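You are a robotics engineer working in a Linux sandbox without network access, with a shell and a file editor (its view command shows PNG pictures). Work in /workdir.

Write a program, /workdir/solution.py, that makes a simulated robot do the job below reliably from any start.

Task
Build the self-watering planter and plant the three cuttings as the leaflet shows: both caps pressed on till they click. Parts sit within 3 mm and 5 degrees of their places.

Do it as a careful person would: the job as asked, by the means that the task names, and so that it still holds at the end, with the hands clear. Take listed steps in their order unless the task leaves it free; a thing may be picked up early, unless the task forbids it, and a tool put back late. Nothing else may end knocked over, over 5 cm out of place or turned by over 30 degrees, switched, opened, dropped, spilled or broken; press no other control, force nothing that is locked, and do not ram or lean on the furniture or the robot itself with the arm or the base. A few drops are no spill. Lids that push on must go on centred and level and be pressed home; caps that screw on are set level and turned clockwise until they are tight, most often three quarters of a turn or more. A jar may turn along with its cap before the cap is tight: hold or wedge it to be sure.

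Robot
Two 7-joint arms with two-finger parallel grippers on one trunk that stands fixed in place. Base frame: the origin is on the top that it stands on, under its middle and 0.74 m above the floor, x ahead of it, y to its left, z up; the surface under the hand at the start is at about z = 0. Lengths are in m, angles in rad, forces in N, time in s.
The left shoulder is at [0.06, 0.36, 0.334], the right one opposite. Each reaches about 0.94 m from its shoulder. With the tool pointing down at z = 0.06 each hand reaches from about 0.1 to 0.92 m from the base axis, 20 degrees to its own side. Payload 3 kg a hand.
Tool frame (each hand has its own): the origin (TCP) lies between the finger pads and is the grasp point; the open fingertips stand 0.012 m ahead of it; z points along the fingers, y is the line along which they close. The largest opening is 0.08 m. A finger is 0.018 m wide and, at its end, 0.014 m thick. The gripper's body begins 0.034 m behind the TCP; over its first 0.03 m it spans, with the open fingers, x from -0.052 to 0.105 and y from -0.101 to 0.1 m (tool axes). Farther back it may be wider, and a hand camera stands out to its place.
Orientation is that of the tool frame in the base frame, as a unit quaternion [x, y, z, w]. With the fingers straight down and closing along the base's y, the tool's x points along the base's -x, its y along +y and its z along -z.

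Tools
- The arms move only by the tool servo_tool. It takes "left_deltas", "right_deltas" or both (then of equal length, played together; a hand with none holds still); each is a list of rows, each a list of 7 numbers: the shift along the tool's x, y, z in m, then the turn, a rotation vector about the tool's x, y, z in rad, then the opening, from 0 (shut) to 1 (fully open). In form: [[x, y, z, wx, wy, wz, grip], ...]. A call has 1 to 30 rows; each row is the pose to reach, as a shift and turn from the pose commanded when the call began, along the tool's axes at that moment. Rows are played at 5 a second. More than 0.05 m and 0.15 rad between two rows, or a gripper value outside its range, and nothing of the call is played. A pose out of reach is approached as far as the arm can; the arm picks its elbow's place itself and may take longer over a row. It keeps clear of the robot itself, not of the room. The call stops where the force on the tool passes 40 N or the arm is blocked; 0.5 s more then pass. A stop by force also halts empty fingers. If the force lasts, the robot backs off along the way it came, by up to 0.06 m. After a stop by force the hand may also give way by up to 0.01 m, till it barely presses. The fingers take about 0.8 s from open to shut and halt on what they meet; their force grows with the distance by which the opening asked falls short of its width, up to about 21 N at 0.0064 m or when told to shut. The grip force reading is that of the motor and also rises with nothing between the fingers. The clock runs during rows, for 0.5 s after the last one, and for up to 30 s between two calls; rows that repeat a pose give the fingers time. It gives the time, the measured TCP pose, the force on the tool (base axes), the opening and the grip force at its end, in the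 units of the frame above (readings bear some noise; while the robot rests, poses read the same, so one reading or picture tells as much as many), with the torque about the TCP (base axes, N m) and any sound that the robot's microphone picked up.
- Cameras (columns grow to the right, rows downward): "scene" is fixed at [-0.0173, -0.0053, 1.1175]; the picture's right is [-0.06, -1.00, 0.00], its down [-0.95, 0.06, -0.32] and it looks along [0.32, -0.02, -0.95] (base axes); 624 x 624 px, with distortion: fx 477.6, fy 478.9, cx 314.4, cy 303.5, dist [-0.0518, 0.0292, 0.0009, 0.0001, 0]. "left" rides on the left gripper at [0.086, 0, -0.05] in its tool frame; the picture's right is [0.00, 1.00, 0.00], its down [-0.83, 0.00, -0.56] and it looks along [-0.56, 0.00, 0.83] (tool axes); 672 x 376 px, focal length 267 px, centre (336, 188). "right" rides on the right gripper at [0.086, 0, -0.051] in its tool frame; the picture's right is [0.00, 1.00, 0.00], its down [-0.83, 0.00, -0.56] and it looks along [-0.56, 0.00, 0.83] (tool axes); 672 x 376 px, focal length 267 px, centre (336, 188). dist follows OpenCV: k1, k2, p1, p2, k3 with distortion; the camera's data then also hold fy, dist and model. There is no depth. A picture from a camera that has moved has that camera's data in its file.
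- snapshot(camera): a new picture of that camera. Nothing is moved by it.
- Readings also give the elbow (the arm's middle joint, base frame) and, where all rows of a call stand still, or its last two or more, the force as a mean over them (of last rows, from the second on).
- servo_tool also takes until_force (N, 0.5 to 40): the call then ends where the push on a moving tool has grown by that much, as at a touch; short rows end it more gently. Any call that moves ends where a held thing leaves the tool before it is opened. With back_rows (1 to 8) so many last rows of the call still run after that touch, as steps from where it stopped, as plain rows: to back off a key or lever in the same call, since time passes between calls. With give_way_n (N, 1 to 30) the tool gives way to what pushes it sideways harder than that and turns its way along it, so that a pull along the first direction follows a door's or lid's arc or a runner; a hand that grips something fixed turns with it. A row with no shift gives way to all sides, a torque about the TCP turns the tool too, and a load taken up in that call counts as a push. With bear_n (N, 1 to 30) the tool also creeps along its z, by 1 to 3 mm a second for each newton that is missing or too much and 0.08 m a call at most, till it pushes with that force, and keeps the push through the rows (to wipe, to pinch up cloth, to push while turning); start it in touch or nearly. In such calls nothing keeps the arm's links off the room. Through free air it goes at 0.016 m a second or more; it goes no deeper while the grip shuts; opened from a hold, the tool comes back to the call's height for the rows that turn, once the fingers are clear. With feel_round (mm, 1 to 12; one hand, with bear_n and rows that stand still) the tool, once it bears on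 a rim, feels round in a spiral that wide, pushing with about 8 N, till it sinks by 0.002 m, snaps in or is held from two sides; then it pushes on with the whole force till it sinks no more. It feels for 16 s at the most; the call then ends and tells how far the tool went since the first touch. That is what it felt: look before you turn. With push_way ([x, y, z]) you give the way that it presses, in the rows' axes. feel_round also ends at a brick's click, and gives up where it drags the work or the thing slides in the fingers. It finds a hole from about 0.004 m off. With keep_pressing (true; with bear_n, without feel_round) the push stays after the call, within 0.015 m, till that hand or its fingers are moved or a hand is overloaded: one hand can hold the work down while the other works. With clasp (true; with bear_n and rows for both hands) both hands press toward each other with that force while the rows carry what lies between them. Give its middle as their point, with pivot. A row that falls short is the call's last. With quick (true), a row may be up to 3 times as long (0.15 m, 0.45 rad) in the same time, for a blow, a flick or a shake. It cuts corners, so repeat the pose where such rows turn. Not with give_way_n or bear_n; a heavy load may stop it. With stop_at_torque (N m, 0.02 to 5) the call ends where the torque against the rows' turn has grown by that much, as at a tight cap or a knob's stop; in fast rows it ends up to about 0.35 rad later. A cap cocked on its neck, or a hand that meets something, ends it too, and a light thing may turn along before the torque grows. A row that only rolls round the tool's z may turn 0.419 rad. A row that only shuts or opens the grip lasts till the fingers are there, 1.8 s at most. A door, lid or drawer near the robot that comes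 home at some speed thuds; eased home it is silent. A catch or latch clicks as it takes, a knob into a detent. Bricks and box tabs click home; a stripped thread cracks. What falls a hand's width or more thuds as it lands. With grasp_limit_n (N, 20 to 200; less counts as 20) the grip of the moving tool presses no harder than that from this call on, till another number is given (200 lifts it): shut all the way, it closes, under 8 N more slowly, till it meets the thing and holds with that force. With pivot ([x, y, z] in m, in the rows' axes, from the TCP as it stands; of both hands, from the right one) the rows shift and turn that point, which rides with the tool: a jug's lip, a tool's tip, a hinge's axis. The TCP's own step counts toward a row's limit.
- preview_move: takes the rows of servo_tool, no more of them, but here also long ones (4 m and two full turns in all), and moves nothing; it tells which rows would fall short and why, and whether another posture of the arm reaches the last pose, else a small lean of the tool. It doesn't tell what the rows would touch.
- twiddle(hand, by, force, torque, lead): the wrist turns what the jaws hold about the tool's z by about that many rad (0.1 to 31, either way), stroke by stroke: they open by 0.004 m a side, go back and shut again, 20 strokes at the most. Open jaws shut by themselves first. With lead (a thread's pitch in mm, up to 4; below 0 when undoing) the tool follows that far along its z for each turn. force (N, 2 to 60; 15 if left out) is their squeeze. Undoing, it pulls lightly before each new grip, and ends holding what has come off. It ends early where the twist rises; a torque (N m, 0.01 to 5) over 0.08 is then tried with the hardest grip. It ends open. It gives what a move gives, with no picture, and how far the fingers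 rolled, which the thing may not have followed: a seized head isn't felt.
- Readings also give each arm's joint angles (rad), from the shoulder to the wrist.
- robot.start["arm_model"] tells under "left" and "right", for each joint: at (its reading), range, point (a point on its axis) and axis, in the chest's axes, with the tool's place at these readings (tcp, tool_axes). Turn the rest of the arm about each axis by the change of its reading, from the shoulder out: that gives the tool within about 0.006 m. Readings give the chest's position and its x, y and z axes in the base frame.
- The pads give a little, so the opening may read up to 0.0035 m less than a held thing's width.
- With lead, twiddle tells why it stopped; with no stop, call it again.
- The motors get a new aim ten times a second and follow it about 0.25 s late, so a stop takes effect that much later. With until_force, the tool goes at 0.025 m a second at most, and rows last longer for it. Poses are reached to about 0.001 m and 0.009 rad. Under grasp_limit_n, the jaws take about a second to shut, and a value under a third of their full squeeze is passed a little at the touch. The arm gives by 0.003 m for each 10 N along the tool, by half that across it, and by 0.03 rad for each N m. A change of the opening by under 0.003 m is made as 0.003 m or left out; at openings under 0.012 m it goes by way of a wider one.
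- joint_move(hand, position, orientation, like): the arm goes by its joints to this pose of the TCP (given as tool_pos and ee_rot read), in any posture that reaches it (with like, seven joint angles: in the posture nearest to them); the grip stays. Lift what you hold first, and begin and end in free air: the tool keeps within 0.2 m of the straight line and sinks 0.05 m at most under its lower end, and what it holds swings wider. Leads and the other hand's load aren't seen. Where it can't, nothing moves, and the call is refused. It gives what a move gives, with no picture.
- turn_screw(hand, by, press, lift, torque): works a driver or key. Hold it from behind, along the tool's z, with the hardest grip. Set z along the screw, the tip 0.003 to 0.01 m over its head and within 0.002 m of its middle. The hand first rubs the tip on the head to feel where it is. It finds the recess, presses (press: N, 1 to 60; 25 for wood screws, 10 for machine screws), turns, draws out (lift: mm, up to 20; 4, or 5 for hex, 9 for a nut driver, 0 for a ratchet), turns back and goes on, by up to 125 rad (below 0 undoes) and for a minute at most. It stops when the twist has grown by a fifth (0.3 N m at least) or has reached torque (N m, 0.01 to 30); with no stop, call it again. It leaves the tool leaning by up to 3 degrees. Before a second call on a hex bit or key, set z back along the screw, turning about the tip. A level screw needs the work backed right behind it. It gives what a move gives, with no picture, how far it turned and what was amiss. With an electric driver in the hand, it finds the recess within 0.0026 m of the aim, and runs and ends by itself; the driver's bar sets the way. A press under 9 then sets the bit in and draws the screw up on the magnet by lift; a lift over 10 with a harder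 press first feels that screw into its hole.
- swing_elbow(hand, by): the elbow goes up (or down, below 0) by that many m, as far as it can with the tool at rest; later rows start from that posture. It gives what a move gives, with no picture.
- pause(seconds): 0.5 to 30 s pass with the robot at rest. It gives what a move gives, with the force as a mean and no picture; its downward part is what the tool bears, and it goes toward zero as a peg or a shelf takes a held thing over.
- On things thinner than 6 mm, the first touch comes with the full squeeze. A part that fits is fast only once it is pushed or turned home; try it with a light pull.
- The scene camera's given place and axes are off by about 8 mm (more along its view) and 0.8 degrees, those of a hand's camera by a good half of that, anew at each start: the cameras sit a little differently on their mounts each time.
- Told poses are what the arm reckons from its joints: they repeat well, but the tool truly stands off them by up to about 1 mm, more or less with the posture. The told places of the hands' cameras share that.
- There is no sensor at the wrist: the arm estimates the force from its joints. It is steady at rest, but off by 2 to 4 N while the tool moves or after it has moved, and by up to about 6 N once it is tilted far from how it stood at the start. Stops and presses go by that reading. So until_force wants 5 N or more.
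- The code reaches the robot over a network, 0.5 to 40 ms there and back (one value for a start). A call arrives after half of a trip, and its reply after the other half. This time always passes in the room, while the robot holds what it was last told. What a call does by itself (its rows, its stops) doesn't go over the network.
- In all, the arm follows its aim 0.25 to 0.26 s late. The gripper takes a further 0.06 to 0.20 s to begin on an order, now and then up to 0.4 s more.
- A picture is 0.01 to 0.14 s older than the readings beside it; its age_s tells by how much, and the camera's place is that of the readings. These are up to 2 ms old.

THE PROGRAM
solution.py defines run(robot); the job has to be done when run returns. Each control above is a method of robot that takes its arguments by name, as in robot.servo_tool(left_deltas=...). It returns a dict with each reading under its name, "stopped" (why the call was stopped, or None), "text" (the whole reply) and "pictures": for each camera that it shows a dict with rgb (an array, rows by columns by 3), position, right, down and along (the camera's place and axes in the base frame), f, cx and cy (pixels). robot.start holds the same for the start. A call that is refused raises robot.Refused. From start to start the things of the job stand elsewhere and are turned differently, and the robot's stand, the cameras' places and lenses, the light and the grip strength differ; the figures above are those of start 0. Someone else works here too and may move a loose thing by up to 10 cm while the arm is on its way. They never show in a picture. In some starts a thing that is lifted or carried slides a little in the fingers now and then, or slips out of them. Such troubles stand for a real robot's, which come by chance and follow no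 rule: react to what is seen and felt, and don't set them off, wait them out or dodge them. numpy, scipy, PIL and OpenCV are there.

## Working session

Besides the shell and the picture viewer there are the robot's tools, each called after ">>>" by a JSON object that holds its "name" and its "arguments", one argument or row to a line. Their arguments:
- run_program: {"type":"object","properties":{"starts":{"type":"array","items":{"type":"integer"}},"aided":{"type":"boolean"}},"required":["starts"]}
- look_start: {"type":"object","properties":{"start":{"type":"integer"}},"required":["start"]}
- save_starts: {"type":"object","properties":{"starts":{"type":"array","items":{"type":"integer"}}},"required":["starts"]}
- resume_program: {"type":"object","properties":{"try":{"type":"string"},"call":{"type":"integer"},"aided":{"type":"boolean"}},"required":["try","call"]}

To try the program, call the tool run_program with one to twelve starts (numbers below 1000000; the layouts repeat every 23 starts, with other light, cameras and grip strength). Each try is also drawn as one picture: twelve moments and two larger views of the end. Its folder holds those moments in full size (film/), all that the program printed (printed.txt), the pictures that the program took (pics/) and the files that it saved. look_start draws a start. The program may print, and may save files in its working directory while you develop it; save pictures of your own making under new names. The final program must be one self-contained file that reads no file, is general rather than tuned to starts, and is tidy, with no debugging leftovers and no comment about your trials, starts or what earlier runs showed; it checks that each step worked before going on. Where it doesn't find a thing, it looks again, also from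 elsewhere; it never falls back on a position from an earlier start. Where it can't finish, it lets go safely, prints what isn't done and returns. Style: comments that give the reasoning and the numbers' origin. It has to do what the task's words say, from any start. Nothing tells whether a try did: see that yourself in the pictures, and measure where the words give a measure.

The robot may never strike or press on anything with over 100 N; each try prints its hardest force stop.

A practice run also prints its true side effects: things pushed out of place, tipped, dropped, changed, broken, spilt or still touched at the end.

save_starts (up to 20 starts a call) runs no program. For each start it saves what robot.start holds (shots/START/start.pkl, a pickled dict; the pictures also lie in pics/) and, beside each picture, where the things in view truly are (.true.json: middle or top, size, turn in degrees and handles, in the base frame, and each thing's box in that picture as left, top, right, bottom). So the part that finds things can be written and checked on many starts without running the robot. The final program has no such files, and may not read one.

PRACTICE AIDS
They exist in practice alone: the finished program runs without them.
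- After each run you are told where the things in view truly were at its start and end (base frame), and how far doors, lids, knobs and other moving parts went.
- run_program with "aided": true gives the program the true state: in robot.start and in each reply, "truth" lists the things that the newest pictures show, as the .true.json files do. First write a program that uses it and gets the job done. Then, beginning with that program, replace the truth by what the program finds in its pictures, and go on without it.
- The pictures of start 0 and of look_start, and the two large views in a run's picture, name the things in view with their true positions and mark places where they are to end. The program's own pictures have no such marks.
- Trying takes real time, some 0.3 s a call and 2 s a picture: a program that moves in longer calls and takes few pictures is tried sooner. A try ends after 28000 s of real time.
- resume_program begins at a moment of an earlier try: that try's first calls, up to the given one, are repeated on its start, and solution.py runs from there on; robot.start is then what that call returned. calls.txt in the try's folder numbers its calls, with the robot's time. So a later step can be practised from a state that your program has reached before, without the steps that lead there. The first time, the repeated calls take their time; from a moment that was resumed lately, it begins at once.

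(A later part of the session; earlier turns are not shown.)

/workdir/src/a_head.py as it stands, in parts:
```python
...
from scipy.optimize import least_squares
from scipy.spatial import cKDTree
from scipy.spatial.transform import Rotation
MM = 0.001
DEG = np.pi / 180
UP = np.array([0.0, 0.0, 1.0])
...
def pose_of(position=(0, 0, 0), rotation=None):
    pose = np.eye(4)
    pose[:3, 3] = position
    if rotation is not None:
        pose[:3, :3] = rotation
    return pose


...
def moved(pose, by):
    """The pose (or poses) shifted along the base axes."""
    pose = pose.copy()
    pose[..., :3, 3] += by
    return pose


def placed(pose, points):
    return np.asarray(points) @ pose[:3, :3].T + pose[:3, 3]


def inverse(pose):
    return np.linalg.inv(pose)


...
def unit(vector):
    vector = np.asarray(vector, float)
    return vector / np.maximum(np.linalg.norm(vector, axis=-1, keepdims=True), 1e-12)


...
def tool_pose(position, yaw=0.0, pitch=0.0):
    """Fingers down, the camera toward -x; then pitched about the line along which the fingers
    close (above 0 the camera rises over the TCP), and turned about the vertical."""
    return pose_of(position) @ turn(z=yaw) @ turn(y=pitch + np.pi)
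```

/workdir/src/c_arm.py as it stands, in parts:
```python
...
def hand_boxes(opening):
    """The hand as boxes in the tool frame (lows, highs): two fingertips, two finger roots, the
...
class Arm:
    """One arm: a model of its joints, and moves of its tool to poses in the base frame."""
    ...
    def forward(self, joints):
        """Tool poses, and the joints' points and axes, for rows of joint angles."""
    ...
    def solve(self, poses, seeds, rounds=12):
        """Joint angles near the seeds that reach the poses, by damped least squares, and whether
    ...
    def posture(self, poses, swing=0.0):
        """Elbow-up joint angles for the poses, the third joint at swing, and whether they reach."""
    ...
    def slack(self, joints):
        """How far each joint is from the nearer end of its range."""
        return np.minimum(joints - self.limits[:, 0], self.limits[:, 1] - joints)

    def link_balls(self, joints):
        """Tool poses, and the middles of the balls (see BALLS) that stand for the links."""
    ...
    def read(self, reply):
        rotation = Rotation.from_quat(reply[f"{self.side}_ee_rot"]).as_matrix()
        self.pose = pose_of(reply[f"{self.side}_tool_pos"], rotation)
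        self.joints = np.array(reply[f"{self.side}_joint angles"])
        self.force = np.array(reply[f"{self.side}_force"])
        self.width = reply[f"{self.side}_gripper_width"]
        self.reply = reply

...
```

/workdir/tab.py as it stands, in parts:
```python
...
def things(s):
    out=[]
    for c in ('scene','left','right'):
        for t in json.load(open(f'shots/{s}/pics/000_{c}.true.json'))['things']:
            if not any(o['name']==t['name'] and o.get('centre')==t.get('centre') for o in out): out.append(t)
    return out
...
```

```bash
cd /workdir; cat > dev/m6.py <<'E'
import pickle,re
exec(open('src/a_head.py').read()+open('src/c_arm.py').read())
np.set_printoptions(suppress=True,precision=2,linewidth=160)
class Rb: start=pickle.load(open('shots/8/start.pkl','rb'))
L,R=Arm(Rb,'left'),Arm(Rb,'right')
log,ql=pickle.load(open('runs/008_start8/probe.pkl','rb'))
def body(a):
    b=[[*(a.base+[0,0,z]),r] for z,r in ((.02,.078),(.06,.072),(.1,.066),(.14,.062),(.18,.06),(.22,.06),(.26,.06))]
    b+=[[*(a.base+[x,y,.03]),.06] for x in (-.04,-.1) for y in (-.04,.04)]
    return b
post=[[0,0,.01,.05],[0,0,.06,.04]]+[[x,0,.11,.03] for x in (-.08,-.04,0,.02,.045)]+[[-.02-.3*(z-.11),0,z,.025] for z in np.arange(.15,.9,.04)]
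def clear(q):
    T,B=R.link_balls(q);T=T[0];B=B[0]
    out={}
    lo,hi=hand_boxes(.08)
    LB=np.c_[L.link_balls(ql)[1][0],Arm.BALLS]
    for n,S in (('own',np.vstack([body(R),np.c_[B,Arm.BALLS][:4]])),('post',np.array(post)),('oth',np.vstack([body(L),LB]))):
        P=placed(inverse(T),S[:,:3]);d=np.linalg.norm(np.maximum(np.maximum(lo[:,None]-P,P-hi[:,None]),0),axis=2)-S[:,3]
        k=8 if n=='own' else 2
        SS=S[:-2] if n=='own' else S
        d2=np.linalg.norm(B[k:,None]-SS[:,:3],axis=2)-SS[:,3]-Arm.BALLS[k:,None]
        out[n+'H']=(d.min(),np.unravel_index(d.argmin(),d.shape));i,j=np.unravel_index(d2.argmin(),d2.shape);out[n+'A']=(d2.min(),(i+k,j))
    return out
rows=[]
for e in log:
    if e['txt']=='refused': q=e['q'];st='REF'
    else: q=e['qg'];st='ok' if 'every' in e['txt'] else 'short'
    m=re.findall(r'row (\d): ([^;]*); short by ([\d.]+)',e['txt'])
    c=clear(q)
    if st!='REF':
        for T in (moved(e['G']@pose_of([0,0,-.08]),[0,0,.03]),moved(e['G'],[0,0,.03]),e['gate']):
            c2=clear(R.solve(T,q,20)[0][0]);c={k:min(c[k],c2[k],key=lambda x:x[0]) for k in c}
    k=min(c,key=lambda k:c[k][0])
    rows.append((c[k][0],st,k,tuple(map(int,c[k][1])),R.slack(q)[3],(m[0][0],m[0][1][-12:],m[0][2]) if m else ''))
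for r in sorted(rows,key=lambda r:r[0]):
    if -.012<r[0]<.04 or (r[0]>0)!=(r[1]=='ok'): print(f'{r[0]*1000:.0f} {r[1]} {r[2]} {r[3]} s4={r[4]:.2f}',*r[5],end=' | ')
E
./py dev/m6.py
```

```text
-30 ok postH (4, 6) s4=0.32 | -30 ok postH (4, 6) s4=0.39 | -30 ok postA (15, 6) s4=0.21 | -27 ok postH (2, 6) s4=0.31 | -26 ok postH (0, 6) s4=0.23 | -26 ok postH (8, 6) s4=0.69 | -25 ok postH (4, 6) s4=0.65 | -25 ok postH (8, 6) s4=0.21 | -24 ok postA (15, 6) s4=0.43 | -21 ok postH (6, 6) s4=0.19 | -15 ok postH (4, 6) s4=0.41 | -14 ok postH (5, 6) s4=0.41 | -12 REF othH (3, 12) s4=0.71 | -11 short postA (10, 9) s4=0.59 1 robot's body 0.064 | -10 REF othH (4, 12) s4=1.02 | -10 short othA (10, 12) s4=1.01 1 he other arm 0.127 | -10 ok othA (10, 12) s4=1.24 | -9 short postA (15, 6) s4=0.08 2 he shoulder) 0.022 | -8 ok postH (4, 4) s4=0.07 | -8 REF othH (8, 11) s4=1.21 | -7 short othA (10, 12) s4=1.19 2 robot's body 0.057 | -7 short othA (10, 12) s4=1.20 1 he other arm 0.149 | -7 ok postH (4, 6) s4=0.64 | -7 ok postH (4, 6) s4=0.02 | -7 ok postH (4, 6) s4=0.30 | -6 REF othH (4, 12) s4=0.69 | -6 ok postH (4, 6) s4=0.46 | -5 REF postA (10, 14) s4=0.76 | -3 REF othH (4, 12) s4=1.00 | -3 ok postH (4, 6) s4=0.12 | -3 short othA (10, 12) s4=0.88 1 he other arm 0.117 | -3 ok postH (5, 6) s4=0.25 | -1 ok postH (4, 6) s4=0.53 | -1 REF othH (6, 12) s4=1.11 | 1 ok postA (11, 9) s4=0.80 | 2 REF othH (0, 12) s4=1.19 | 2 short othA (10, 12) s4=1.42 2 he other arm 0.019 | 5 ok postH (6, 6) s4=0.49 | 5 ok postH (4, 6) s4=0.13 | 6 ok postH (8, 6) s4=0.35 | 6 ok postA (15, 6) s4=0.22 | 7 REF othA (15, 12) s4=1.39 | 8 REF othH (4, 12) s4=0.81 | 9 REF postA (10, 16) s4=0.99 | 10 short othH (4, 6) s4=1.16 1 he other arm 0.113 | 10 ok postH (4, 6) s4=0.64 | 10 short othA (13, 12) s4=0.89 1 he other arm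 0.106 | 10 REF postH (8, 14) s4=0.38 | 11 REF othH (1, 12) s4=0.56 | 12 REF othH (5, 12) s4=0.72 | 13 short othH (4, 12) s4=0.60 1 he other arm 0.141 | 13 ok postH (0, 6) s4=0.21 | 15 ok postH (8, 6) s4=0.16 | 16 REF othH (4, 12) s4=0.87 | 19 ok postH (4, 6) s4=0.40 | 19 ok postA (13, 6) s4=0.28 | 20 ok postH (5, 6) s4=0.26 | 22 ok othH (6, 5) s4=1.27 | 23 short ownA (11, 6) s4=0.01 1 he shoulder) 0.065 | 24 ok postH (4, 6) s4=0.67 | 24 ok othA (10, 12) s4=1.19 | 26 ok postA (10, 9) s4=0.52 | 27 REF postA (10, 14) s4=0.67 | 27 short ownH (1, 1) s4=0.22 2 robot's body 0.014 | 29 ok ownH (0, 1) s4=0.10 | 29 ok othH (4, 12) s4=0.66 | 30 ok ownH (4, 2) s4=0.02 | 31 ok postH (4, 6) s4=0.26 | 31 short ownA (11, 6) s4=0.01 2 he shoulder) 0.079 | 32 ok othH (4, 12) s4=0.86 | 35 ok ownH (1, 1) s4=0.02 | 37 ok othA (10, 12) s4=0.84 | 37 ok postH (4, 6) s4=0.58 | 40 REF postA (10, 16) s4=0.63 | 40 ok othH (4, 12) s4=0.63 | 153 REF ownH (1, 12) s4=0.67 | 195 REF ownH (1, 6) s4=0.74 | 217 REF ownH (0, 6) s4=0.78 | 255 REF ownH (0, 6) s4=1.02 | 
```

```bash
cd /workdir
sed -i 's/^from scipy.spatial import cKDTree/from scipy.spatial import ConvexHull, cKDTree/' src/a_head.py
cat > src/b_shapes.py <<'E'


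# ----------------------------------------------------------------------------- the things' shapes

def ring(radius, middle, count=40):
    angles = np.arange(count) * 2 * np.pi / count
    return np.c_[radius * np.cos(angles), radius * np.sin(angles), np.zeros(count)] + middle


class Piece:
    """A convex piece of a thing, given by its corners in mm."""

    def __init__(self, corners, colour=None):
        self.corners = np.asarray(corners, float) * MM
        self.colour = colour
        hull = ConvexHull(self.corners)
        self.faces = np.unique(hull.equations.round(5), axis=0)
        # Points over the surface, about 6 mm apart, for keeping clear of it.
        skin = []
        for triangle in self.corners[hull.simplices]:
            count = int(np.linalg.norm(triangle - triangle[[1, 2, 0]], axis=1).max() / 0.005) + 1
            i, j = np.triu_indices(count + 1)
            skin.append(np.c_[i, j - i, count - j] / count @ triangle)
        skin = np.vstack([self.corners, *skin])
        self.skin = skin[np.unique((skin / 0.006).round(), axis=0, return_index=True)[1]]

    def span(self, start, ends):
        """Where the lines from start (0) through ends (1) enter and leave the piece. A line
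        that misses it leaves before it enters."""
        heights = self.faces[:, :3] @ start + self.faces[:, 3]
        rates = (ends - start) @ self.faces[:, :3].T
        meets = -heights / np.where(np.abs(rates) < 1e-12, 1e-12, rates)
        return (np.where(rates < 0, meets, -np.inf).max(1),
                np.where(rates >= 0, meets, np.inf).min(1))


def lathed(*profile, at=(0, 0), colour=None):
    """A round piece from its (height, radius) pairs."""
    return Piece(np.vstack([ring(radius, [*at, height]) for height, radius in profile]), colour)


def block(xs, ys, zs):
    return Piece([[x, y, z] for x in xs for y in ys for z in zs])


def rod(start, end, radius):
    way = unit(np.subtract(end, start))
    across = np.array([[way[2], 0, -way[0]], [0, 1, 0], way])     # rods lie in the x-z plane
    section = ring(radius, [0, 0, 0], 20) @ across
    return Piece(np.vstack([section + start, section + end]))


def leaf(stalk, tip, half_width):
    stalk, tip = np.array(stalk, float), np.array(tip, float)
    blade = [stalk + share * (tip - stalk) + [0, side * width * half_width, rise]
             for share, width, rise in ((0.12, 0.6, 0), (0.35, 1, 2), (0.7, 0.7, 1))
             for side in (-1, 1)]
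    return Piece([stalk, tip, *blade], "leaf")


def circle_mark(middle, radius, brighter):
    """A sharp round edge on a level face: its points, outward directions, and on which side it
    is brighter (1 inside, -1 outside, 0 unknown)."""
    count = int(np.clip(3 * radius, 20, 48))
    return ring(radius, middle, count) * MM, ring(1, [0, 0, 0], count), np.full(count, brighter)


def line_mark(start, end, outward, count):
    return np.linspace(start, end, count) * MM, np.tile(outward, (count, 1)), np.ones(count)


class Shape:
    """A kind of thing. Its frame has z up and its origin under its middle as it stands.

    grip is the point (mm) that goes between the pads and width the thing's width there.
    closing is the direction along which the fingers must close; None for a round thing.
    turns counts the ways that it may be turned about z in its place; 0 for any way.
    """

    def __init__(self, name, colour, pieces, marks=(), grip=None, width=0, closing=None, turns=0):
        self.name, self.colour, self.pieces = name, colour, pieces
        self.marks = [np.concatenate(column) for column in zip(*marks)]
        self.grip = None if grip is None else np.array(grip) * MM
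        self.width, self.closing, self.turns = width * MM, closing, turns
        self.body = [piece for piece in pieces if piece.colour != "leaf"]
        self.corners = np.vstack([piece.corners for piece in self.body])
        self.skin = np.vstack([piece.skin for piece in pieces])
        self.height = self.corners[:, 2].max()
        self.radius = np.linalg.norm(self.corners[:, :2], axis=1).max()
        self.middle = np.array([0, 0, self.height / 2])
        self.extent = np.linalg.norm(self.skin - self.middle, axis=1).max()


class Thing:
    def __init__(self, shape, pose):
        self.shape, self.pose = shape, pose
        self.fitted = False     # sits in its place in the planter

    @property
    def middle(self):
        return placed(self.pose, self.shape.middle)


# Places in the frame of the trough or the deck (mm): x runs toward the end with the gauge.
POT_PLACES = [(-115, -8), (-25, -8), (65, -8)]
GAUGE_PLACE = (140, -28)
FILLER_PLACE = (140, 28)
ARCH_PLACES = [(-105, 46), (35, 46)]
ARCH_SOCKETS = [(x + leg, y) for x, y in ARCH_PLACES for leg in (-45, 45)]

TROUGH = Shape("trough", "grey", [
    block((-180, 180), (-62.5, -57), (0, 60)), block((-180, 180), (57, 62.5), (0, 60)),
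    block((-180, -174.5), (-57, 57), (0, 60)), block((174.5, 180), (-57, 57), (0, 60)),
    *[lathed((0, 11), (20, 11), at=place) for place in POT_PLACES]], marks=[
    *[circle_mark((*place, 20), 11.2, 1) for place in POT_PLACES],
    *[circle_mark((*place, 20), 6.4, -1) for place in POT_PLACES],
    circle_mark((*GAUGE_PLACE, 18), 17.2, 1), circle_mark((*GAUGE_PLACE, 18), 11.6, -1)])

DECK_TOP = 12       # over the lower edge of the lip that drops into the trough
DECK = Shape("deck", "white", [
    block((-180, 180), (-62.5, 62.5), (8, DECK_TOP)), block((-173, 173), (-56, 56), (0, 8)),
    block((16, 24), (-33, 17), (DECK_TOP, 36)),
    lathed((DECK_TOP, 10.5), (25, 10.5), at=FILLER_PLACE),
    *[lathed((DECK_TOP, 8), (32, 8), at=place) for place in ARCH_SOCKETS]], marks=[
    *[line_mark((-176, side * 62.5, DECK_TOP), (176, side * 62.5, DECK_TOP), (0, side, 0), 60)
      for side in (-1, 1)],
    *[line_mark((side * 180, -59, DECK_TOP), (side * 180, 59, DECK_TOP), (side, 0, 0), 24)
      for side in (-1, 1)],
    *[circle_mark((*place, DECK_TOP), 24, -1) for place in POT_PLACES],
    circle_mark((*GAUGE_PLACE, DECK_TOP), 11.5, -1), circle_mark((*FILLER_PLACE, 25), 6.5, -1),
    *[circle_mark((*place, 32), 4.3, -1) for place in ARCH_SOCKETS]],
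    grip=(20, -8, 28), width=8, closing=(1, 0, 0), turns=1)

WICK = Shape("wick", "cream", [lathed((0, 5), (1, 6), (35, 6), (36, 5))],
             grip=(0, 0, 32), width=12)
FILLER_CAP = Shape("filler cap", "blue", [lathed((0, 16), (19, 16), (20, 15))],
                   grip=(0, 0, 17), width=32)
POT = Shape("pot", "clay", [lathed((0, 20), (26, 23.5)), lathed((26, 28), (40, 28))],
            marks=[circle_mark((0, 0, 40), 24.5, -1)], grip=(0, 0, 42), width=56)
# The tube is held just under its collar, where the pads lie on it over their whole height.
TUBE = Shape("gauge tube", "green", [lathed((0, 10), (1, 11), (95, 11)), lathed((82, 14), (86, 14))],
             marks=[circle_mark((0, 0, 95), 8, -1)], grip=(0, 0, 74), width=22)
FLOAT = Shape("gauge float", "red", [lathed((0, 7), (22, 7)), lathed((22, 3), (90, 3)),
                                     lathed((90, 5), (105, 5))], grip=(0, 0, 102), width=10)
GAUGE_CAP = Shape("gauge cap", "clear", [lathed((0, 15), (36, 15), (38, 13))],
                  grip=(0, 0, 28), width=30)
ARCH_LINE = [(-45, 0, 0), *[(-45 * np.cos(a), 0, 126 + 45 * np.sin(a))
                            for a in np.linspace(0, np.pi, 11)], (45, 0, 0)]
ARCH = Shape("cane arch", "cane", [rod(a, b, 4) for a, b in zip(ARCH_LINE, ARCH_LINE[1:])],
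             grip=(0, 0, 173), width=8, closing=(0, 1, 0), turns=2)
CUTTING = Shape("cutting", "brown", [
    lathed((0, 15), (2, 16), (34, 19)), lathed((34, 5.8), (119, 5.8), (120, 5)),
    leaf((4, 0, 62), (37, 0, 92), 14), leaf((-4, 0, 48), (-32, 0, 72), 12)],
    grip=(0, 0, 111), width=12, turns=1)

BOARD = Shape("parts board", "wood", [block((-125, 125), (-115, 115), (0, 25))])
LEAFLET = Shape("leaflet", "white", [Piece([[x, y, z] for x in (-210, 210) for y, z in (
    (-96, 0), (96, 0), (54, 265), (60, 262))])])
E
cat > src/d_plan.py <<'E'


# ----------------------------------------------------------------------------- planning

# The least gaps and the gaps that are liked (m), for the columns of Planner.gaps: the nine boxes
# of the hand and the arm's links against the room, then the robot against itself.
LEAST_GAPS = np.array([1, 1, 2, 2, 4, 4, 4, 4, 4, 10, 4]) * MM
LIKED_GAPS = np.array([6, 6, 10, 10, 16, 16, 20, 16, 20, 40, 25]) * MM
# The same for how far each joint stays from the ends of its range. Near those of the wrist the
# controller swings the elbow far out, so they are given a wide berth.
LEAST_SLACK = np.array([0.1, 0.1, 0.1, 0.03, 0.2, 0.12, 0.2])
LIKED_SLACK = np.array([0.4, 0.4, 0.4, 0.2, 0.8, 0.4, 0.7])
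SELF_MARGIN = 0.02      # what the controller keeps between the robot's own parts
PITCHES = np.array([0, 12, -12, 24, -24, 36, 48, 60, 72, 84]) * DEG
YAWS = np.arange(24) * 15 * DEG


def fixed_balls(arms):
    """Balls (x, y, z, radius) for the arms' feet and columns and for the camera post."""
    column = [[0, 0, z, radius] for z, radius in (
        (0.02, 0.078), (0.06, 0.072), (0.1, 0.066), (0.14, 0.062), (0.18, 0.06), (0.22, 0.06),
        (0.26, 0.06))] + [[x, y, 0.03, 0.06] for x in (-0.04, -0.1) for y in (-0.04, 0.04)]
    balls = [np.array(column) + [*arm.base, SELF_MARGIN] for arm in arms]
    bracket = [[0, 0, 0.01, 0.05], [0, 0, 0.06, 0.04]] + [
        [x, 0, 0.11, 0.03] for x in (-0.08, -0.04, 0, 0.02, 0.045)]
    pole = [[-0.15 * (z - 0.05), 0, z, 0.03 + SELF_MARGIN] for z in np.arange(0.15, 0.95, 0.04)]
    return np.vstack([*balls, bracket, pole])


def box_gaps(boxes, points, radii=0.0):
    """The distance from each box to the nearest of the points (or balls)."""
    lows, highs = boxes
    outside = np.maximum(np.maximum(lows[:, None] - points, points - highs[:, None]), 0)
    return (np.linalg.norm(outside, axis=2) - radii).min(1)


class Way:
    """A checked way for one hand: from a gate in free air to a pose among the things."""

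    def __init__(self, arm, poses, joints, cost):
        self.arm, self.cost = arm, cost
        self.gate, self.above, self.goal = poses
        self.gate_joints = joints


class Planner:
    """Knows what stands where, and finds grips and ways that touch nothing else."""

    def __init__(self, arms):
        self.arms = arms
        self.things = []
        self.fixed = fixed_balls(arms)
        # Until the table's edges are seen, the arms stay about where they start.
        self.fence = np.array([[-0.45, -0.62], [0.85, 0.75]])
        # An arm at rest holds its hand high over its foot, above all that the other does.
        self.rest = {arm: arm.posture(tool_pose(arm.base + [0.3, 0, 0.72]))[0][0] for arm in arms}

    def other(self, arm):
        return self.arms[1 - self.arms.index(arm)]

    def room(self, without=()):
        """A search tree of points on all things but these."""
        skins = [placed(t.pose, t.shape.skin) for t in self.things if t not in without]
        return cKDTree(np.vstack([[[0, 0, -1]], *skins]))

    @staticmethod
    def hand_gaps(poses, opening, room):
        boxes = lows, highs = hand_boxes(opening)
        gaps = (poses[:, None, 2, 3] + poses[:, 2, :3] @ (lows + highs).T / 2
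                - np.abs(poses[:, 2, :3]) @ (highs - lows).T / 2)           # over the table
        # All of the hand lies within 0.14 m of this point; gaps over 0.04 m are of no interest.
        hearts = poses[:, :3, 3] - 0.07 * poses[:, :3, 2]
        for k, near in enumerate(room.query_ball_point(hearts, 0.17)):
            if near:
                local = (room.data[near] - poses[k, :3, 3]) @ poses[k, :3, :3]
                gaps[k] = np.minimum(gaps[k], box_gaps(boxes, local))
        return gaps

    def gaps(self, arm, joints, opening, room, other_joints=None):
        """For each posture, the gaps that LEAST_GAPS lists."""
        poses, balls = arm.link_balls(joints)
        other = self.other(arm)
        other_pose, other_balls = other.link_balls(
            self.rest[other] if other_joints is None else other_joints)
        other_hand = placed(other_pose[0], [[0, y, -0.06] for y in (-0.06, 0, 0.06)]
                            + [[0.07, 0, -0.06], [0, 0, -0.02]])
        robot = np.vstack([self.fixed, np.c_[other_balls[0], Arm.BALLS + SELF_MARGIN],
                           np.c_[other_hand, np.full(5, 0.06 + SELF_MARGIN)]])
        links, radii = balls[:, 4:], Arm.BALLS[4:]      # from the elbow on
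        to_things = room.query(links, distance_upper_bound=0.15)[0]
        to_fence = np.minimum(links[..., :2] - self.fence[0], self.fence[1] - links[..., :2]).min(2)
        link_gap = (np.minimum(np.minimum(to_things, to_fence), links[..., 2]) - radii).min(1)
        self_gap = (np.linalg.norm(links[:, :, None] - robot[:, :3], axis=3)
                    - robot[:, 3] - radii[:, None]).min((1, 2))
        boxes = hand_boxes(opening)
        for k, pose in enumerate(poses):
            near = np.vstack([robot, np.c_[balls[k, :4], Arm.BALLS[:4] + SELF_MARGIN]])
            local = (near[:, :3] - pose[:3, 3]) @ pose[:3, :3]
            self_gap[k] = min(self_gap[k], box_gaps(boxes, local, near[:, 3]).min())
        return np.c_[self.hand_gaps(poses, opening, room), link_gap, self_gap]

    def load_gaps(self, poses, load, room):
        """The gap between what the hand holds (points in the tool frame) and all else."""
        points = load @ poses[:, :3, :3].transpose(0, 2, 1) + poses[:, None, :3, 3]
        to_robot = (np.linalg.norm(points[:, :, None] - self.fixed[:, :3], axis=3)
                    - self.fixed[:, 3] + SELF_MARGIN).min(2)
        to_things = room.query(points, distance_upper_bound=0.1)[0]
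        return np.minimum(np.minimum(to_robot, to_things), points[..., 2]).min(1)

    # -- ways in to a pose

    def ways(self, arm, goals, lift, back, opening, room):
        """For each goal pose the best Way or None. A way comes in along the fingers by back,
        then straight down by lift."""
        ways = [None] * len(goals)
        free = (self.hand_gaps(goals, opening, room) > LEAST_GAPS[:9]).all(1)
        for swing in (0, 0.5, -0.5, 1.0, -1.0):
            todo = np.array([k for k in np.flatnonzero(free) if ways[k] is None], int)
            if not len(todo):
                break
            joints, good = arm.posture(goals[todo], swing)
            above = moved(goals[todo], lift * UP)
            gate = above @ pose_of([0, 0, -back])
            steps = [moved(goals[todo], height * UP)
                     for height in np.linspace(0, lift, int(lift / 0.03) + 2)]
            steps += [above @ pose_of([0, 0, -back / 2]), gate] if back else []
            worst = np.full((len(todo), len(LEAST_GAPS)), np.inf)
            slack = np.full((len(todo), 7), np.inf)
            for poses in steps:
                live = np.flatnonzero(good)
                if not len(live):
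                    break
                joints[live], good[live] = arm.solve(poses[live], joints[live], rounds=6)
                slack[live] = np.minimum(slack[live], arm.slack(joints[live]))
                good &= (slack > LEAST_SLACK).all(1)
                live = np.flatnonzero(good)
                if len(live):
                    worst[live] = np.minimum(worst[live], self.gaps(arm, joints[live], opening, room))
                    good &= (worst > LEAST_GAPS).all(1)
            # Each gap or joint that is tighter than liked costs up to 1.
            cost = (((1 - worst / LIKED_GAPS).clip(0, 1) ** 2).sum(1) + 0.5 * abs(swing)
                    + ((1 - slack / LIKED_SLACK).clip(0, 1) ** 2).sum(1)
                    + (0.9 - joints[:, 3]).clip(0)                  # an arm stretched out
                    + 0.02 * np.abs(joints[:, 6] - arm.joints[6]))  # a long turn of the wrist
            for k in np.flatnonzero(good):
                ways[todo[k]] = Way(arm, (gate[k], above[k], goals[todo[k]]), joints[k].copy(), cost[k])
        return ways

    # -- travel through free air

    def route(self, arm, goal, load=None, held=()):
        """Postures from where the arm is to the goal posture, with nothing in the way; or None.
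        The straight way in the joints is tried first, then ways over raised postures."""
        room, start = self.room(held), arm.joints
        other = self.other(arm).joints

        def least_gap(joints):
            gaps = self.gaps(arm, joints, arm.opening, room, other).min(1)
            if load is None:
                return gaps
            return np.minimum(gaps, self.load_gaps(arm.forward(joints)[0], load, room))

        def line(a, b):
            return np.linspace(a, b, int(np.abs(b - a).max() / 0.04) + 2)

        # Near the ends the gap may be as small as it is there; 6 cm on it has to be 25 mm.
        ends = arm.forward([start, goal])[0][:, :3, 3]
        end_gaps = least_gap(np.array([start, goal])) - 0.002
        known = {}

        def is_free(a, b):
            key = (a.tobytes(), b.tobytes())
            if key not in known:
                joints = line(a, b)
                away = np.linalg.norm(arm.forward(joints)[0][:, None, :3, 3] - ends, axis=2)
                wanted = (np.minimum(end_gaps, 0.025) + (away - 0.03).clip(0) * 0.3).min(1)
                known[key] = bool((least_gap(joints) >= np.minimum(wanted, 0.025)).all())
            return known[key]

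        def raised(joints):
            pose = arm.forward(joints)[0][0]
            outward = (pose[:3, 3] - arm.base) * [1, 1, 0]
            # Higher up the arm is at ease from 0.36 to 0.62 m out from its foot.
            easing = unit(outward) * np.clip(np.linalg.norm(outward), 0.36, 0.62) - outward
            poses = [moved(pose, rise * UP + share * easing)
                     for rise, share in ((0.06, 0), (0.12, 0), (0.1, 1), (0.2, 0.5), (0.3, 1))]
            found, good = arm.solve(np.array(poses), joints, rounds=15)
            return [joints] + [q for q, ok in zip(found, good)
                               if ok and (arm.slack(q) > LEAST_SLACK / 2).all()]

        ups, downs = raised(start), raised(goal)
        pairs = sorted(((i, j) for i in range(len(ups)) for j in range(len(downs))), key=sum)
        middles = arm.posture(np.array([tool_pose(arm.base + [x, y, z]) for x, y, z in (
            (0.4, 0, 0.45), (0.35, -np.sign(arm.base[1]) * 0.25, 0.5), (0.32, 0, 0.65))]))[0]
        for middle in [None, *middles]:
            for i, j in pairs:
                stops = [start, ups[i], *([] if middle is None else [middle.copy()]), downs[j], goal]
                if middle is not None:
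                    stops[2][6] = (ups[i][6] + downs[j][6]) / 2
                legs = [(a, b) for a, b in zip(stops, stops[1:]) if a is not b]
                if all(is_free(a, b) for a, b in legs):
                    return np.vstack([line(a, b)[1:] for a, b in legs])
        return None
E
cat > dev/load.py <<'E'
import glob,pickle,sys,os,time
for _f in sorted(glob.glob('/workdir/src/*.py')): exec(compile(open(_f).read(),_f,'exec'))
np.set_printoptions(suppress=True,precision=2,linewidth=170)
E
./py -c "
import time;t=time.time()
from load import *
print(time.time()-t)
for s in (TROUGH,DECK,WICK,POT,TUBE,ARCH,CUTTING,BOARD,LEAFLET): print(s.name,len(s.skin),[len(p.faces) for p in s.pieces])
"
```

```text
0.9794535636901855
trough 2838 [6, 6, 6, 6, 42, 42, 42]
deck 5136 [6, 6, 6, 42, 42, 42, 42, 42]
wick 58 [122]
pot 464 [42, 42]
gauge tube 307 [82, 42]
cane arch 462 [22, 22, 22, 22, 22, 22, 22, 22, 22, 22, 22, 22]
cutting 405 [82, 82, 10, 10]
parts board 3834 [6]
leaflet 11012 [6]
```

```bash
cd /workdir && ls && ls src dev runs && cat src/a_head.py
```

```text
dev
pics
py
runs
shots
solution.py
src
start0
tab.py
dev:
base.py
cal8.pkl
e1.py
e2.py
e3.py
e4.py
e5.py
kin.py
load.py
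m1.py
m2.py
m3.py
m4.py
m5.py
m6.py
mont.py
vis0.py

runs:
002_start1
004_start0
005_start0
006_start2
007_start8
008_start8

src:
a_head.py
b_shapes.py
c_arm.py
d_plan.py
"""Builds the self-watering planter of the leaflet with two arms and their hand cameras.

The hands first photograph the whole table, calibrate their cameras on the trough and find
every part. Then the parts go in one by one, in the leaflet's order. Each is measured again from
close by, gripped, measured in the fingers, fed into its place with a force stop, and looked at
once it is released. A part that lies on its side, or that cannot be taken the way it has to go
in, is first stood on a free spot of the table.

Lengths are in m and angles in rad, except where a number is multiplied by MM or DEG. A pose is a
4 x 4 matrix. The parts' measures were taken from pictures of the parts.
"""
import cv2
import numpy as np
from scipy.ndimage import gaussian_filter1d
from scipy.optimize import least_squares
from scipy.spatial import ConvexHull, cKDTree
from scipy.spatial.transform import Rotation

MM = 0.001
DEG = np.pi / 180
UP = np.array([0.0, 0.0, 1.0])


class Trouble(Exception):
    """A step did not go as planned. The caller looks again and tries anew."""


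# ----------------------------------------------------------------------------- poses

def pose_of(position=(0, 0, 0), rotation=None):
    pose = np.eye(4)
    pose[:3, 3] = position
    if rotation is not None:
        pose[:3, :3] = rotation
    return pose


def turn(x=0.0, y=0.0, z=0.0):
    """The pose that turns by this rotation vector."""
    return pose_of(rotation=cv2.Rodrigues(np.array([x, y, z], float))[0])


def moved(pose, by):
    """The pose (or poses) shifted along the base axes."""
    pose = pose.copy()
    pose[..., :3, 3] += by
    return pose


def placed(pose, points):
    return np.asarray(points) @ pose[:3, :3].T + pose[:3, 3]


def inverse(pose):
    return np.linalg.inv(pose)


def rotation_vector(rotation):
    return Rotation.from_matrix(rotation).as_rotvec()


def unit(vector):
    vector = np.asarray(vector, float)
    return vector / np.maximum(np.linalg.norm(vector, axis=-1, keepdims=True), 1e-12)


def yaw_of(pose):
    return np.arctan2(pose[1, 0], pose[0, 0])


def tilt_of(pose):
    return np.arccos(np.clip(pose[2, 2], -1, 1))


def wrapped(angle):
    return (angle + np.pi) % (2 * np.pi) - np.pi


def between(a, b, share):
    """The pose that lies this share of the way from a to b."""
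    twist = rotation_vector(a[:3, :3].T @ b[:3, :3])
    return moved(a @ turn(*(twist * share)), (b[:3, 3] - a[:3, 3]) * share)


def tool_pose(position, yaw=0.0, pitch=0.0):
    """Fingers down, the camera toward -x; then pitched about the line along which the fingers
    close (above 0 the camera rises over the TCP), and turned about the vertical."""
    return pose_of(position) @ turn(z=yaw) @ turn(y=pitch + np.pi)
```

```bash
cd /workdir && cat src/b_shapes.py
```

```text
# ----------------------------------------------------------------------------- the things' shapes

def ring(radius, middle, count=40):
    angles = np.arange(count) * 2 * np.pi / count
    return np.c_[radius * np.cos(angles), radius * np.sin(angles), np.zeros(count)] + middle


class Piece:
    """A convex piece of a thing, given by its corners in mm."""

    def __init__(self, corners, colour=None):
        self.corners = np.asarray(corners, float) * MM
        self.colour = colour
        hull = ConvexHull(self.corners)
        self.faces = np.unique(hull.equations.round(5), axis=0)
        # Points over the surface, about 6 mm apart, for keeping clear of it.
        skin = []
        for triangle in self.corners[hull.simplices]:
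            count = int(np.linalg.norm(triangle - triangle[[1, 2, 0]], axis=1).max() / 0.005) + 1
            i, j = np.triu_indices(count + 1)
            skin.append(np.c_[i, j - i, count - j] / count @ triangle)
        skin = np.vstack([self.corners, *skin])
        self.skin = skin[np.unique((skin / 0.006).round(), axis=0, return_index=True)[1]]

    def span(self, start, ends):
        """Where the lines from start (0) through ends (1) enter and leave the piece. A line
        that misses it leaves before it enters."""
        heights = self.faces[:, :3] @ start + self.faces[:, 3]
        rates = (ends - start) @ self.faces[:, :3].T
        meets = -heights / np.where(np.abs(rates) < 1e-12, 1e-12, rates)
        return (np.where(rates < 0, meets, -np.inf).max(1),
                np.where(rates >= 0, meets, np.inf).min(1))


def lathed(*profile, at=(0, 0), colour=None):
    """A round piece from its (height, radius) pairs."""
    return Piece(np.vstack([ring(radius, [*at, height]) for height, radius in profile]), colour)


def block(xs, ys, zs):
    return Piece([[x, y, z] for x in xs for y in ys for z in zs])


def rod(start, end, radius):
    way = unit(np.subtract(end, start))
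    across = np.array([[way[2], 0, -way[0]], [0, 1, 0], way])     # rods lie in the x-z plane
    section = ring(radius, [0, 0, 0], 20) @ across
    return Piece(np.vstack([section + start, section + end]))


def leaf(stalk, tip, half_width):
    stalk, tip = np.array(stalk, float), np.array(tip, float)
    blade = [stalk + share * (tip - stalk) + [0, side * width * half_width, rise]
             for share, width, rise in ((0.12, 0.6, 0), (0.35, 1, 2), (0.7, 0.7, 1))
             for side in (-1, 1)]
    return Piece([stalk, tip, *blade], "leaf")


def circle_mark(middle, radius, brighter):
    """A sharp round edge on a level face: its points, outward directions, and on which side it
    is brighter (1 inside, -1 outside, 0 unknown)."""
    count = int(np.clip(3 * radius, 20, 48))
    return ring(radius, middle, count) * MM, ring(1, [0, 0, 0], count), np.full(count, brighter)


def line_mark(start, end, outward, count):
    return np.linspace(start, end, count) * MM, np.tile(outward, (count, 1)), np.ones(count)


class Shape:
    """A kind of thing. Its frame has z up and its origin under its middle as it stands.

    grip is the point (mm) that goes between the pads and width the thing's width there.
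    closing is the direction along which the fingers must close; None for a round thing.
    turns counts the ways that it may be turned about z in its place; 0 for any way.
    """

    def __init__(self, name, colour, pieces, marks=(), grip=None, width=0, closing=None, turns=0):
        self.name, self.colour, self.pieces = name, colour, pieces
        self.marks = [np.concatenate(column) for column in zip(*marks)]
        self.grip = None if grip is None else np.array(grip) * MM
        self.width, self.closing, self.turns = width * MM, closing, turns
        self.body = [piece for piece in pieces if piece.colour != "leaf"]
        self.corners = np.vstack([piece.corners for piece in self.body])
        self.skin = np.vstack([piece.skin for piece in pieces])
        self.height = self.corners[:, 2].max()
        self.radius = np.linalg.norm(self.corners[:, :2], axis=1).max()
        self.middle = np.array([0, 0, self.height / 2])
        self.extent = np.linalg.norm(self.skin - self.middle, axis=1).max()


class Thing:
    def __init__(self, shape, pose):
        self.shape, self.pose = shape, pose
        self.fitted = False     # sits in its place in the planter

    @property
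    def middle(self):
        return placed(self.pose, self.shape.middle)


# Places in the frame of the trough or the deck (mm): x runs toward the end with the gauge.
POT_PLACES = [(-115, -8), (-25, -8), (65, -8)]
GAUGE_PLACE = (140, -28)
FILLER_PLACE = (140, 28)
ARCH_PLACES = [(-105, 46), (35, 46)]
ARCH_SOCKETS = [(x + leg, y) for x, y in ARCH_PLACES for leg in (-45, 45)]

TROUGH = Shape("trough", "grey", [
    block((-180, 180), (-62.5, -57), (0, 60)), block((-180, 180), (57, 62.5), (0, 60)),
    block((-180, -174.5), (-57, 57), (0, 60)), block((174.5, 180), (-57, 57), (0, 60)),
    *[lathed((0, 11), (20, 11), at=place) for place in POT_PLACES]], marks=[
    *[circle_mark((*place, 20), 11.2, 1) for place in POT_PLACES],
    *[circle_mark((*place, 20), 6.4, -1) for place in POT_PLACES],
    circle_mark((*GAUGE_PLACE, 18), 17.2, 1), circle_mark((*GAUGE_PLACE, 18), 11.6, -1)])

DECK_TOP = 12       # over the lower edge of the lip that drops into the trough
DECK = Shape("deck", "white", [
    block((-180, 180), (-62.5, 62.5), (8, DECK_TOP)), block((-173, 173), (-56, 56), (0, 8)),
    block((16, 24), (-33, 17), (DECK_TOP, 36)),
    lathed((DECK_TOP, 10.5), (25, 10.5), at=FILLER_PLACE),
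    *[lathed((DECK_TOP, 8), (32, 8), at=place) for place in ARCH_SOCKETS]], marks=[
    *[line_mark((-176, side * 62.5, DECK_TOP), (176, side * 62.5, DECK_TOP), (0, side, 0), 60)
      for side in (-1, 1)],
    *[line_mark((side * 180, -59, DECK_TOP), (side * 180, 59, DECK_TOP), (side, 0, 0), 24)
      for side in (-1, 1)],
    *[circle_mark((*place, DECK_TOP), 24, -1) for place in POT_PLACES],
    circle_mark((*GAUGE_PLACE, DECK_TOP), 11.5, -1), circle_mark((*FILLER_PLACE, 25), 6.5, -1),
    *[circle_mark((*place, 32), 4.3, -1) for place in ARCH_SOCKETS]],
    grip=(20, -8, 28), width=8, closing=(1, 0, 0), turns=1)

WICK = Shape("wick", "cream", [lathed((0, 5), (1, 6), (35, 6), (36, 5))],
             grip=(0, 0, 32), width=12)
FILLER_CAP = Shape("filler cap", "blue", [lathed((0, 16), (19, 16), (20, 15))],
                   grip=(0, 0, 17), width=32)
POT = Shape("pot", "clay", [lathed((0, 20), (26, 23.5)), lathed((26, 28), (40, 28))],
            marks=[circle_mark((0, 0, 40), 24.5, -1)], grip=(0, 0, 42), width=56)
# The tube is held just under its collar, where the pads lie on it over their whole height.
TUBE = Shape("gauge tube", "green", [lathed((0, 10), (1, 11), (95, 11)), lathed((82, 14), (86, 14))],
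             marks=[circle_mark((0, 0, 95), 8, -1)], grip=(0, 0, 74), width=22)
FLOAT = Shape("gauge float", "red", [lathed((0, 7), (22, 7)), lathed((22, 3), (90, 3)),
                                     lathed((90, 5), (105, 5))], grip=(0, 0, 102), width=10)
GAUGE_CAP = Shape("gauge cap", "clear", [lathed((0, 15), (36, 15), (38, 13))],
                  grip=(0, 0, 28), width=30)
ARCH_LINE = [(-45, 0, 0), *[(-45 * np.cos(a), 0, 126 + 45 * np.sin(a))
                            for a in np.linspace(0, np.pi, 11)], (45, 0, 0)]
ARCH = Shape("cane arch", "cane", [rod(a, b, 4) for a, b in zip(ARCH_LINE, ARCH_LINE[1:])],
             grip=(0, 0, 173), width=8, closing=(0, 1, 0), turns=2)
CUTTING = Shape("cutting", "brown", [
    lathed((0, 15), (2, 16), (34, 19)), lathed((34, 5.8), (119, 5.8), (120, 5)),
    leaf((4, 0, 62), (37, 0, 92), 14), leaf((-4, 0, 48), (-32, 0, 72), 12)],
    grip=(0, 0, 111), width=12, turns=1)

BOARD = Shape("parts board", "wood", [block((-125, 125), (-115, 115), (0, 25))])
LEAFLET = Shape("leaflet", "white", [Piece([[x, y, z] for x in (-210, 210) for y, z in (
    (-96, 0), (96, 0), (54, 265), (60, 262))])])
```

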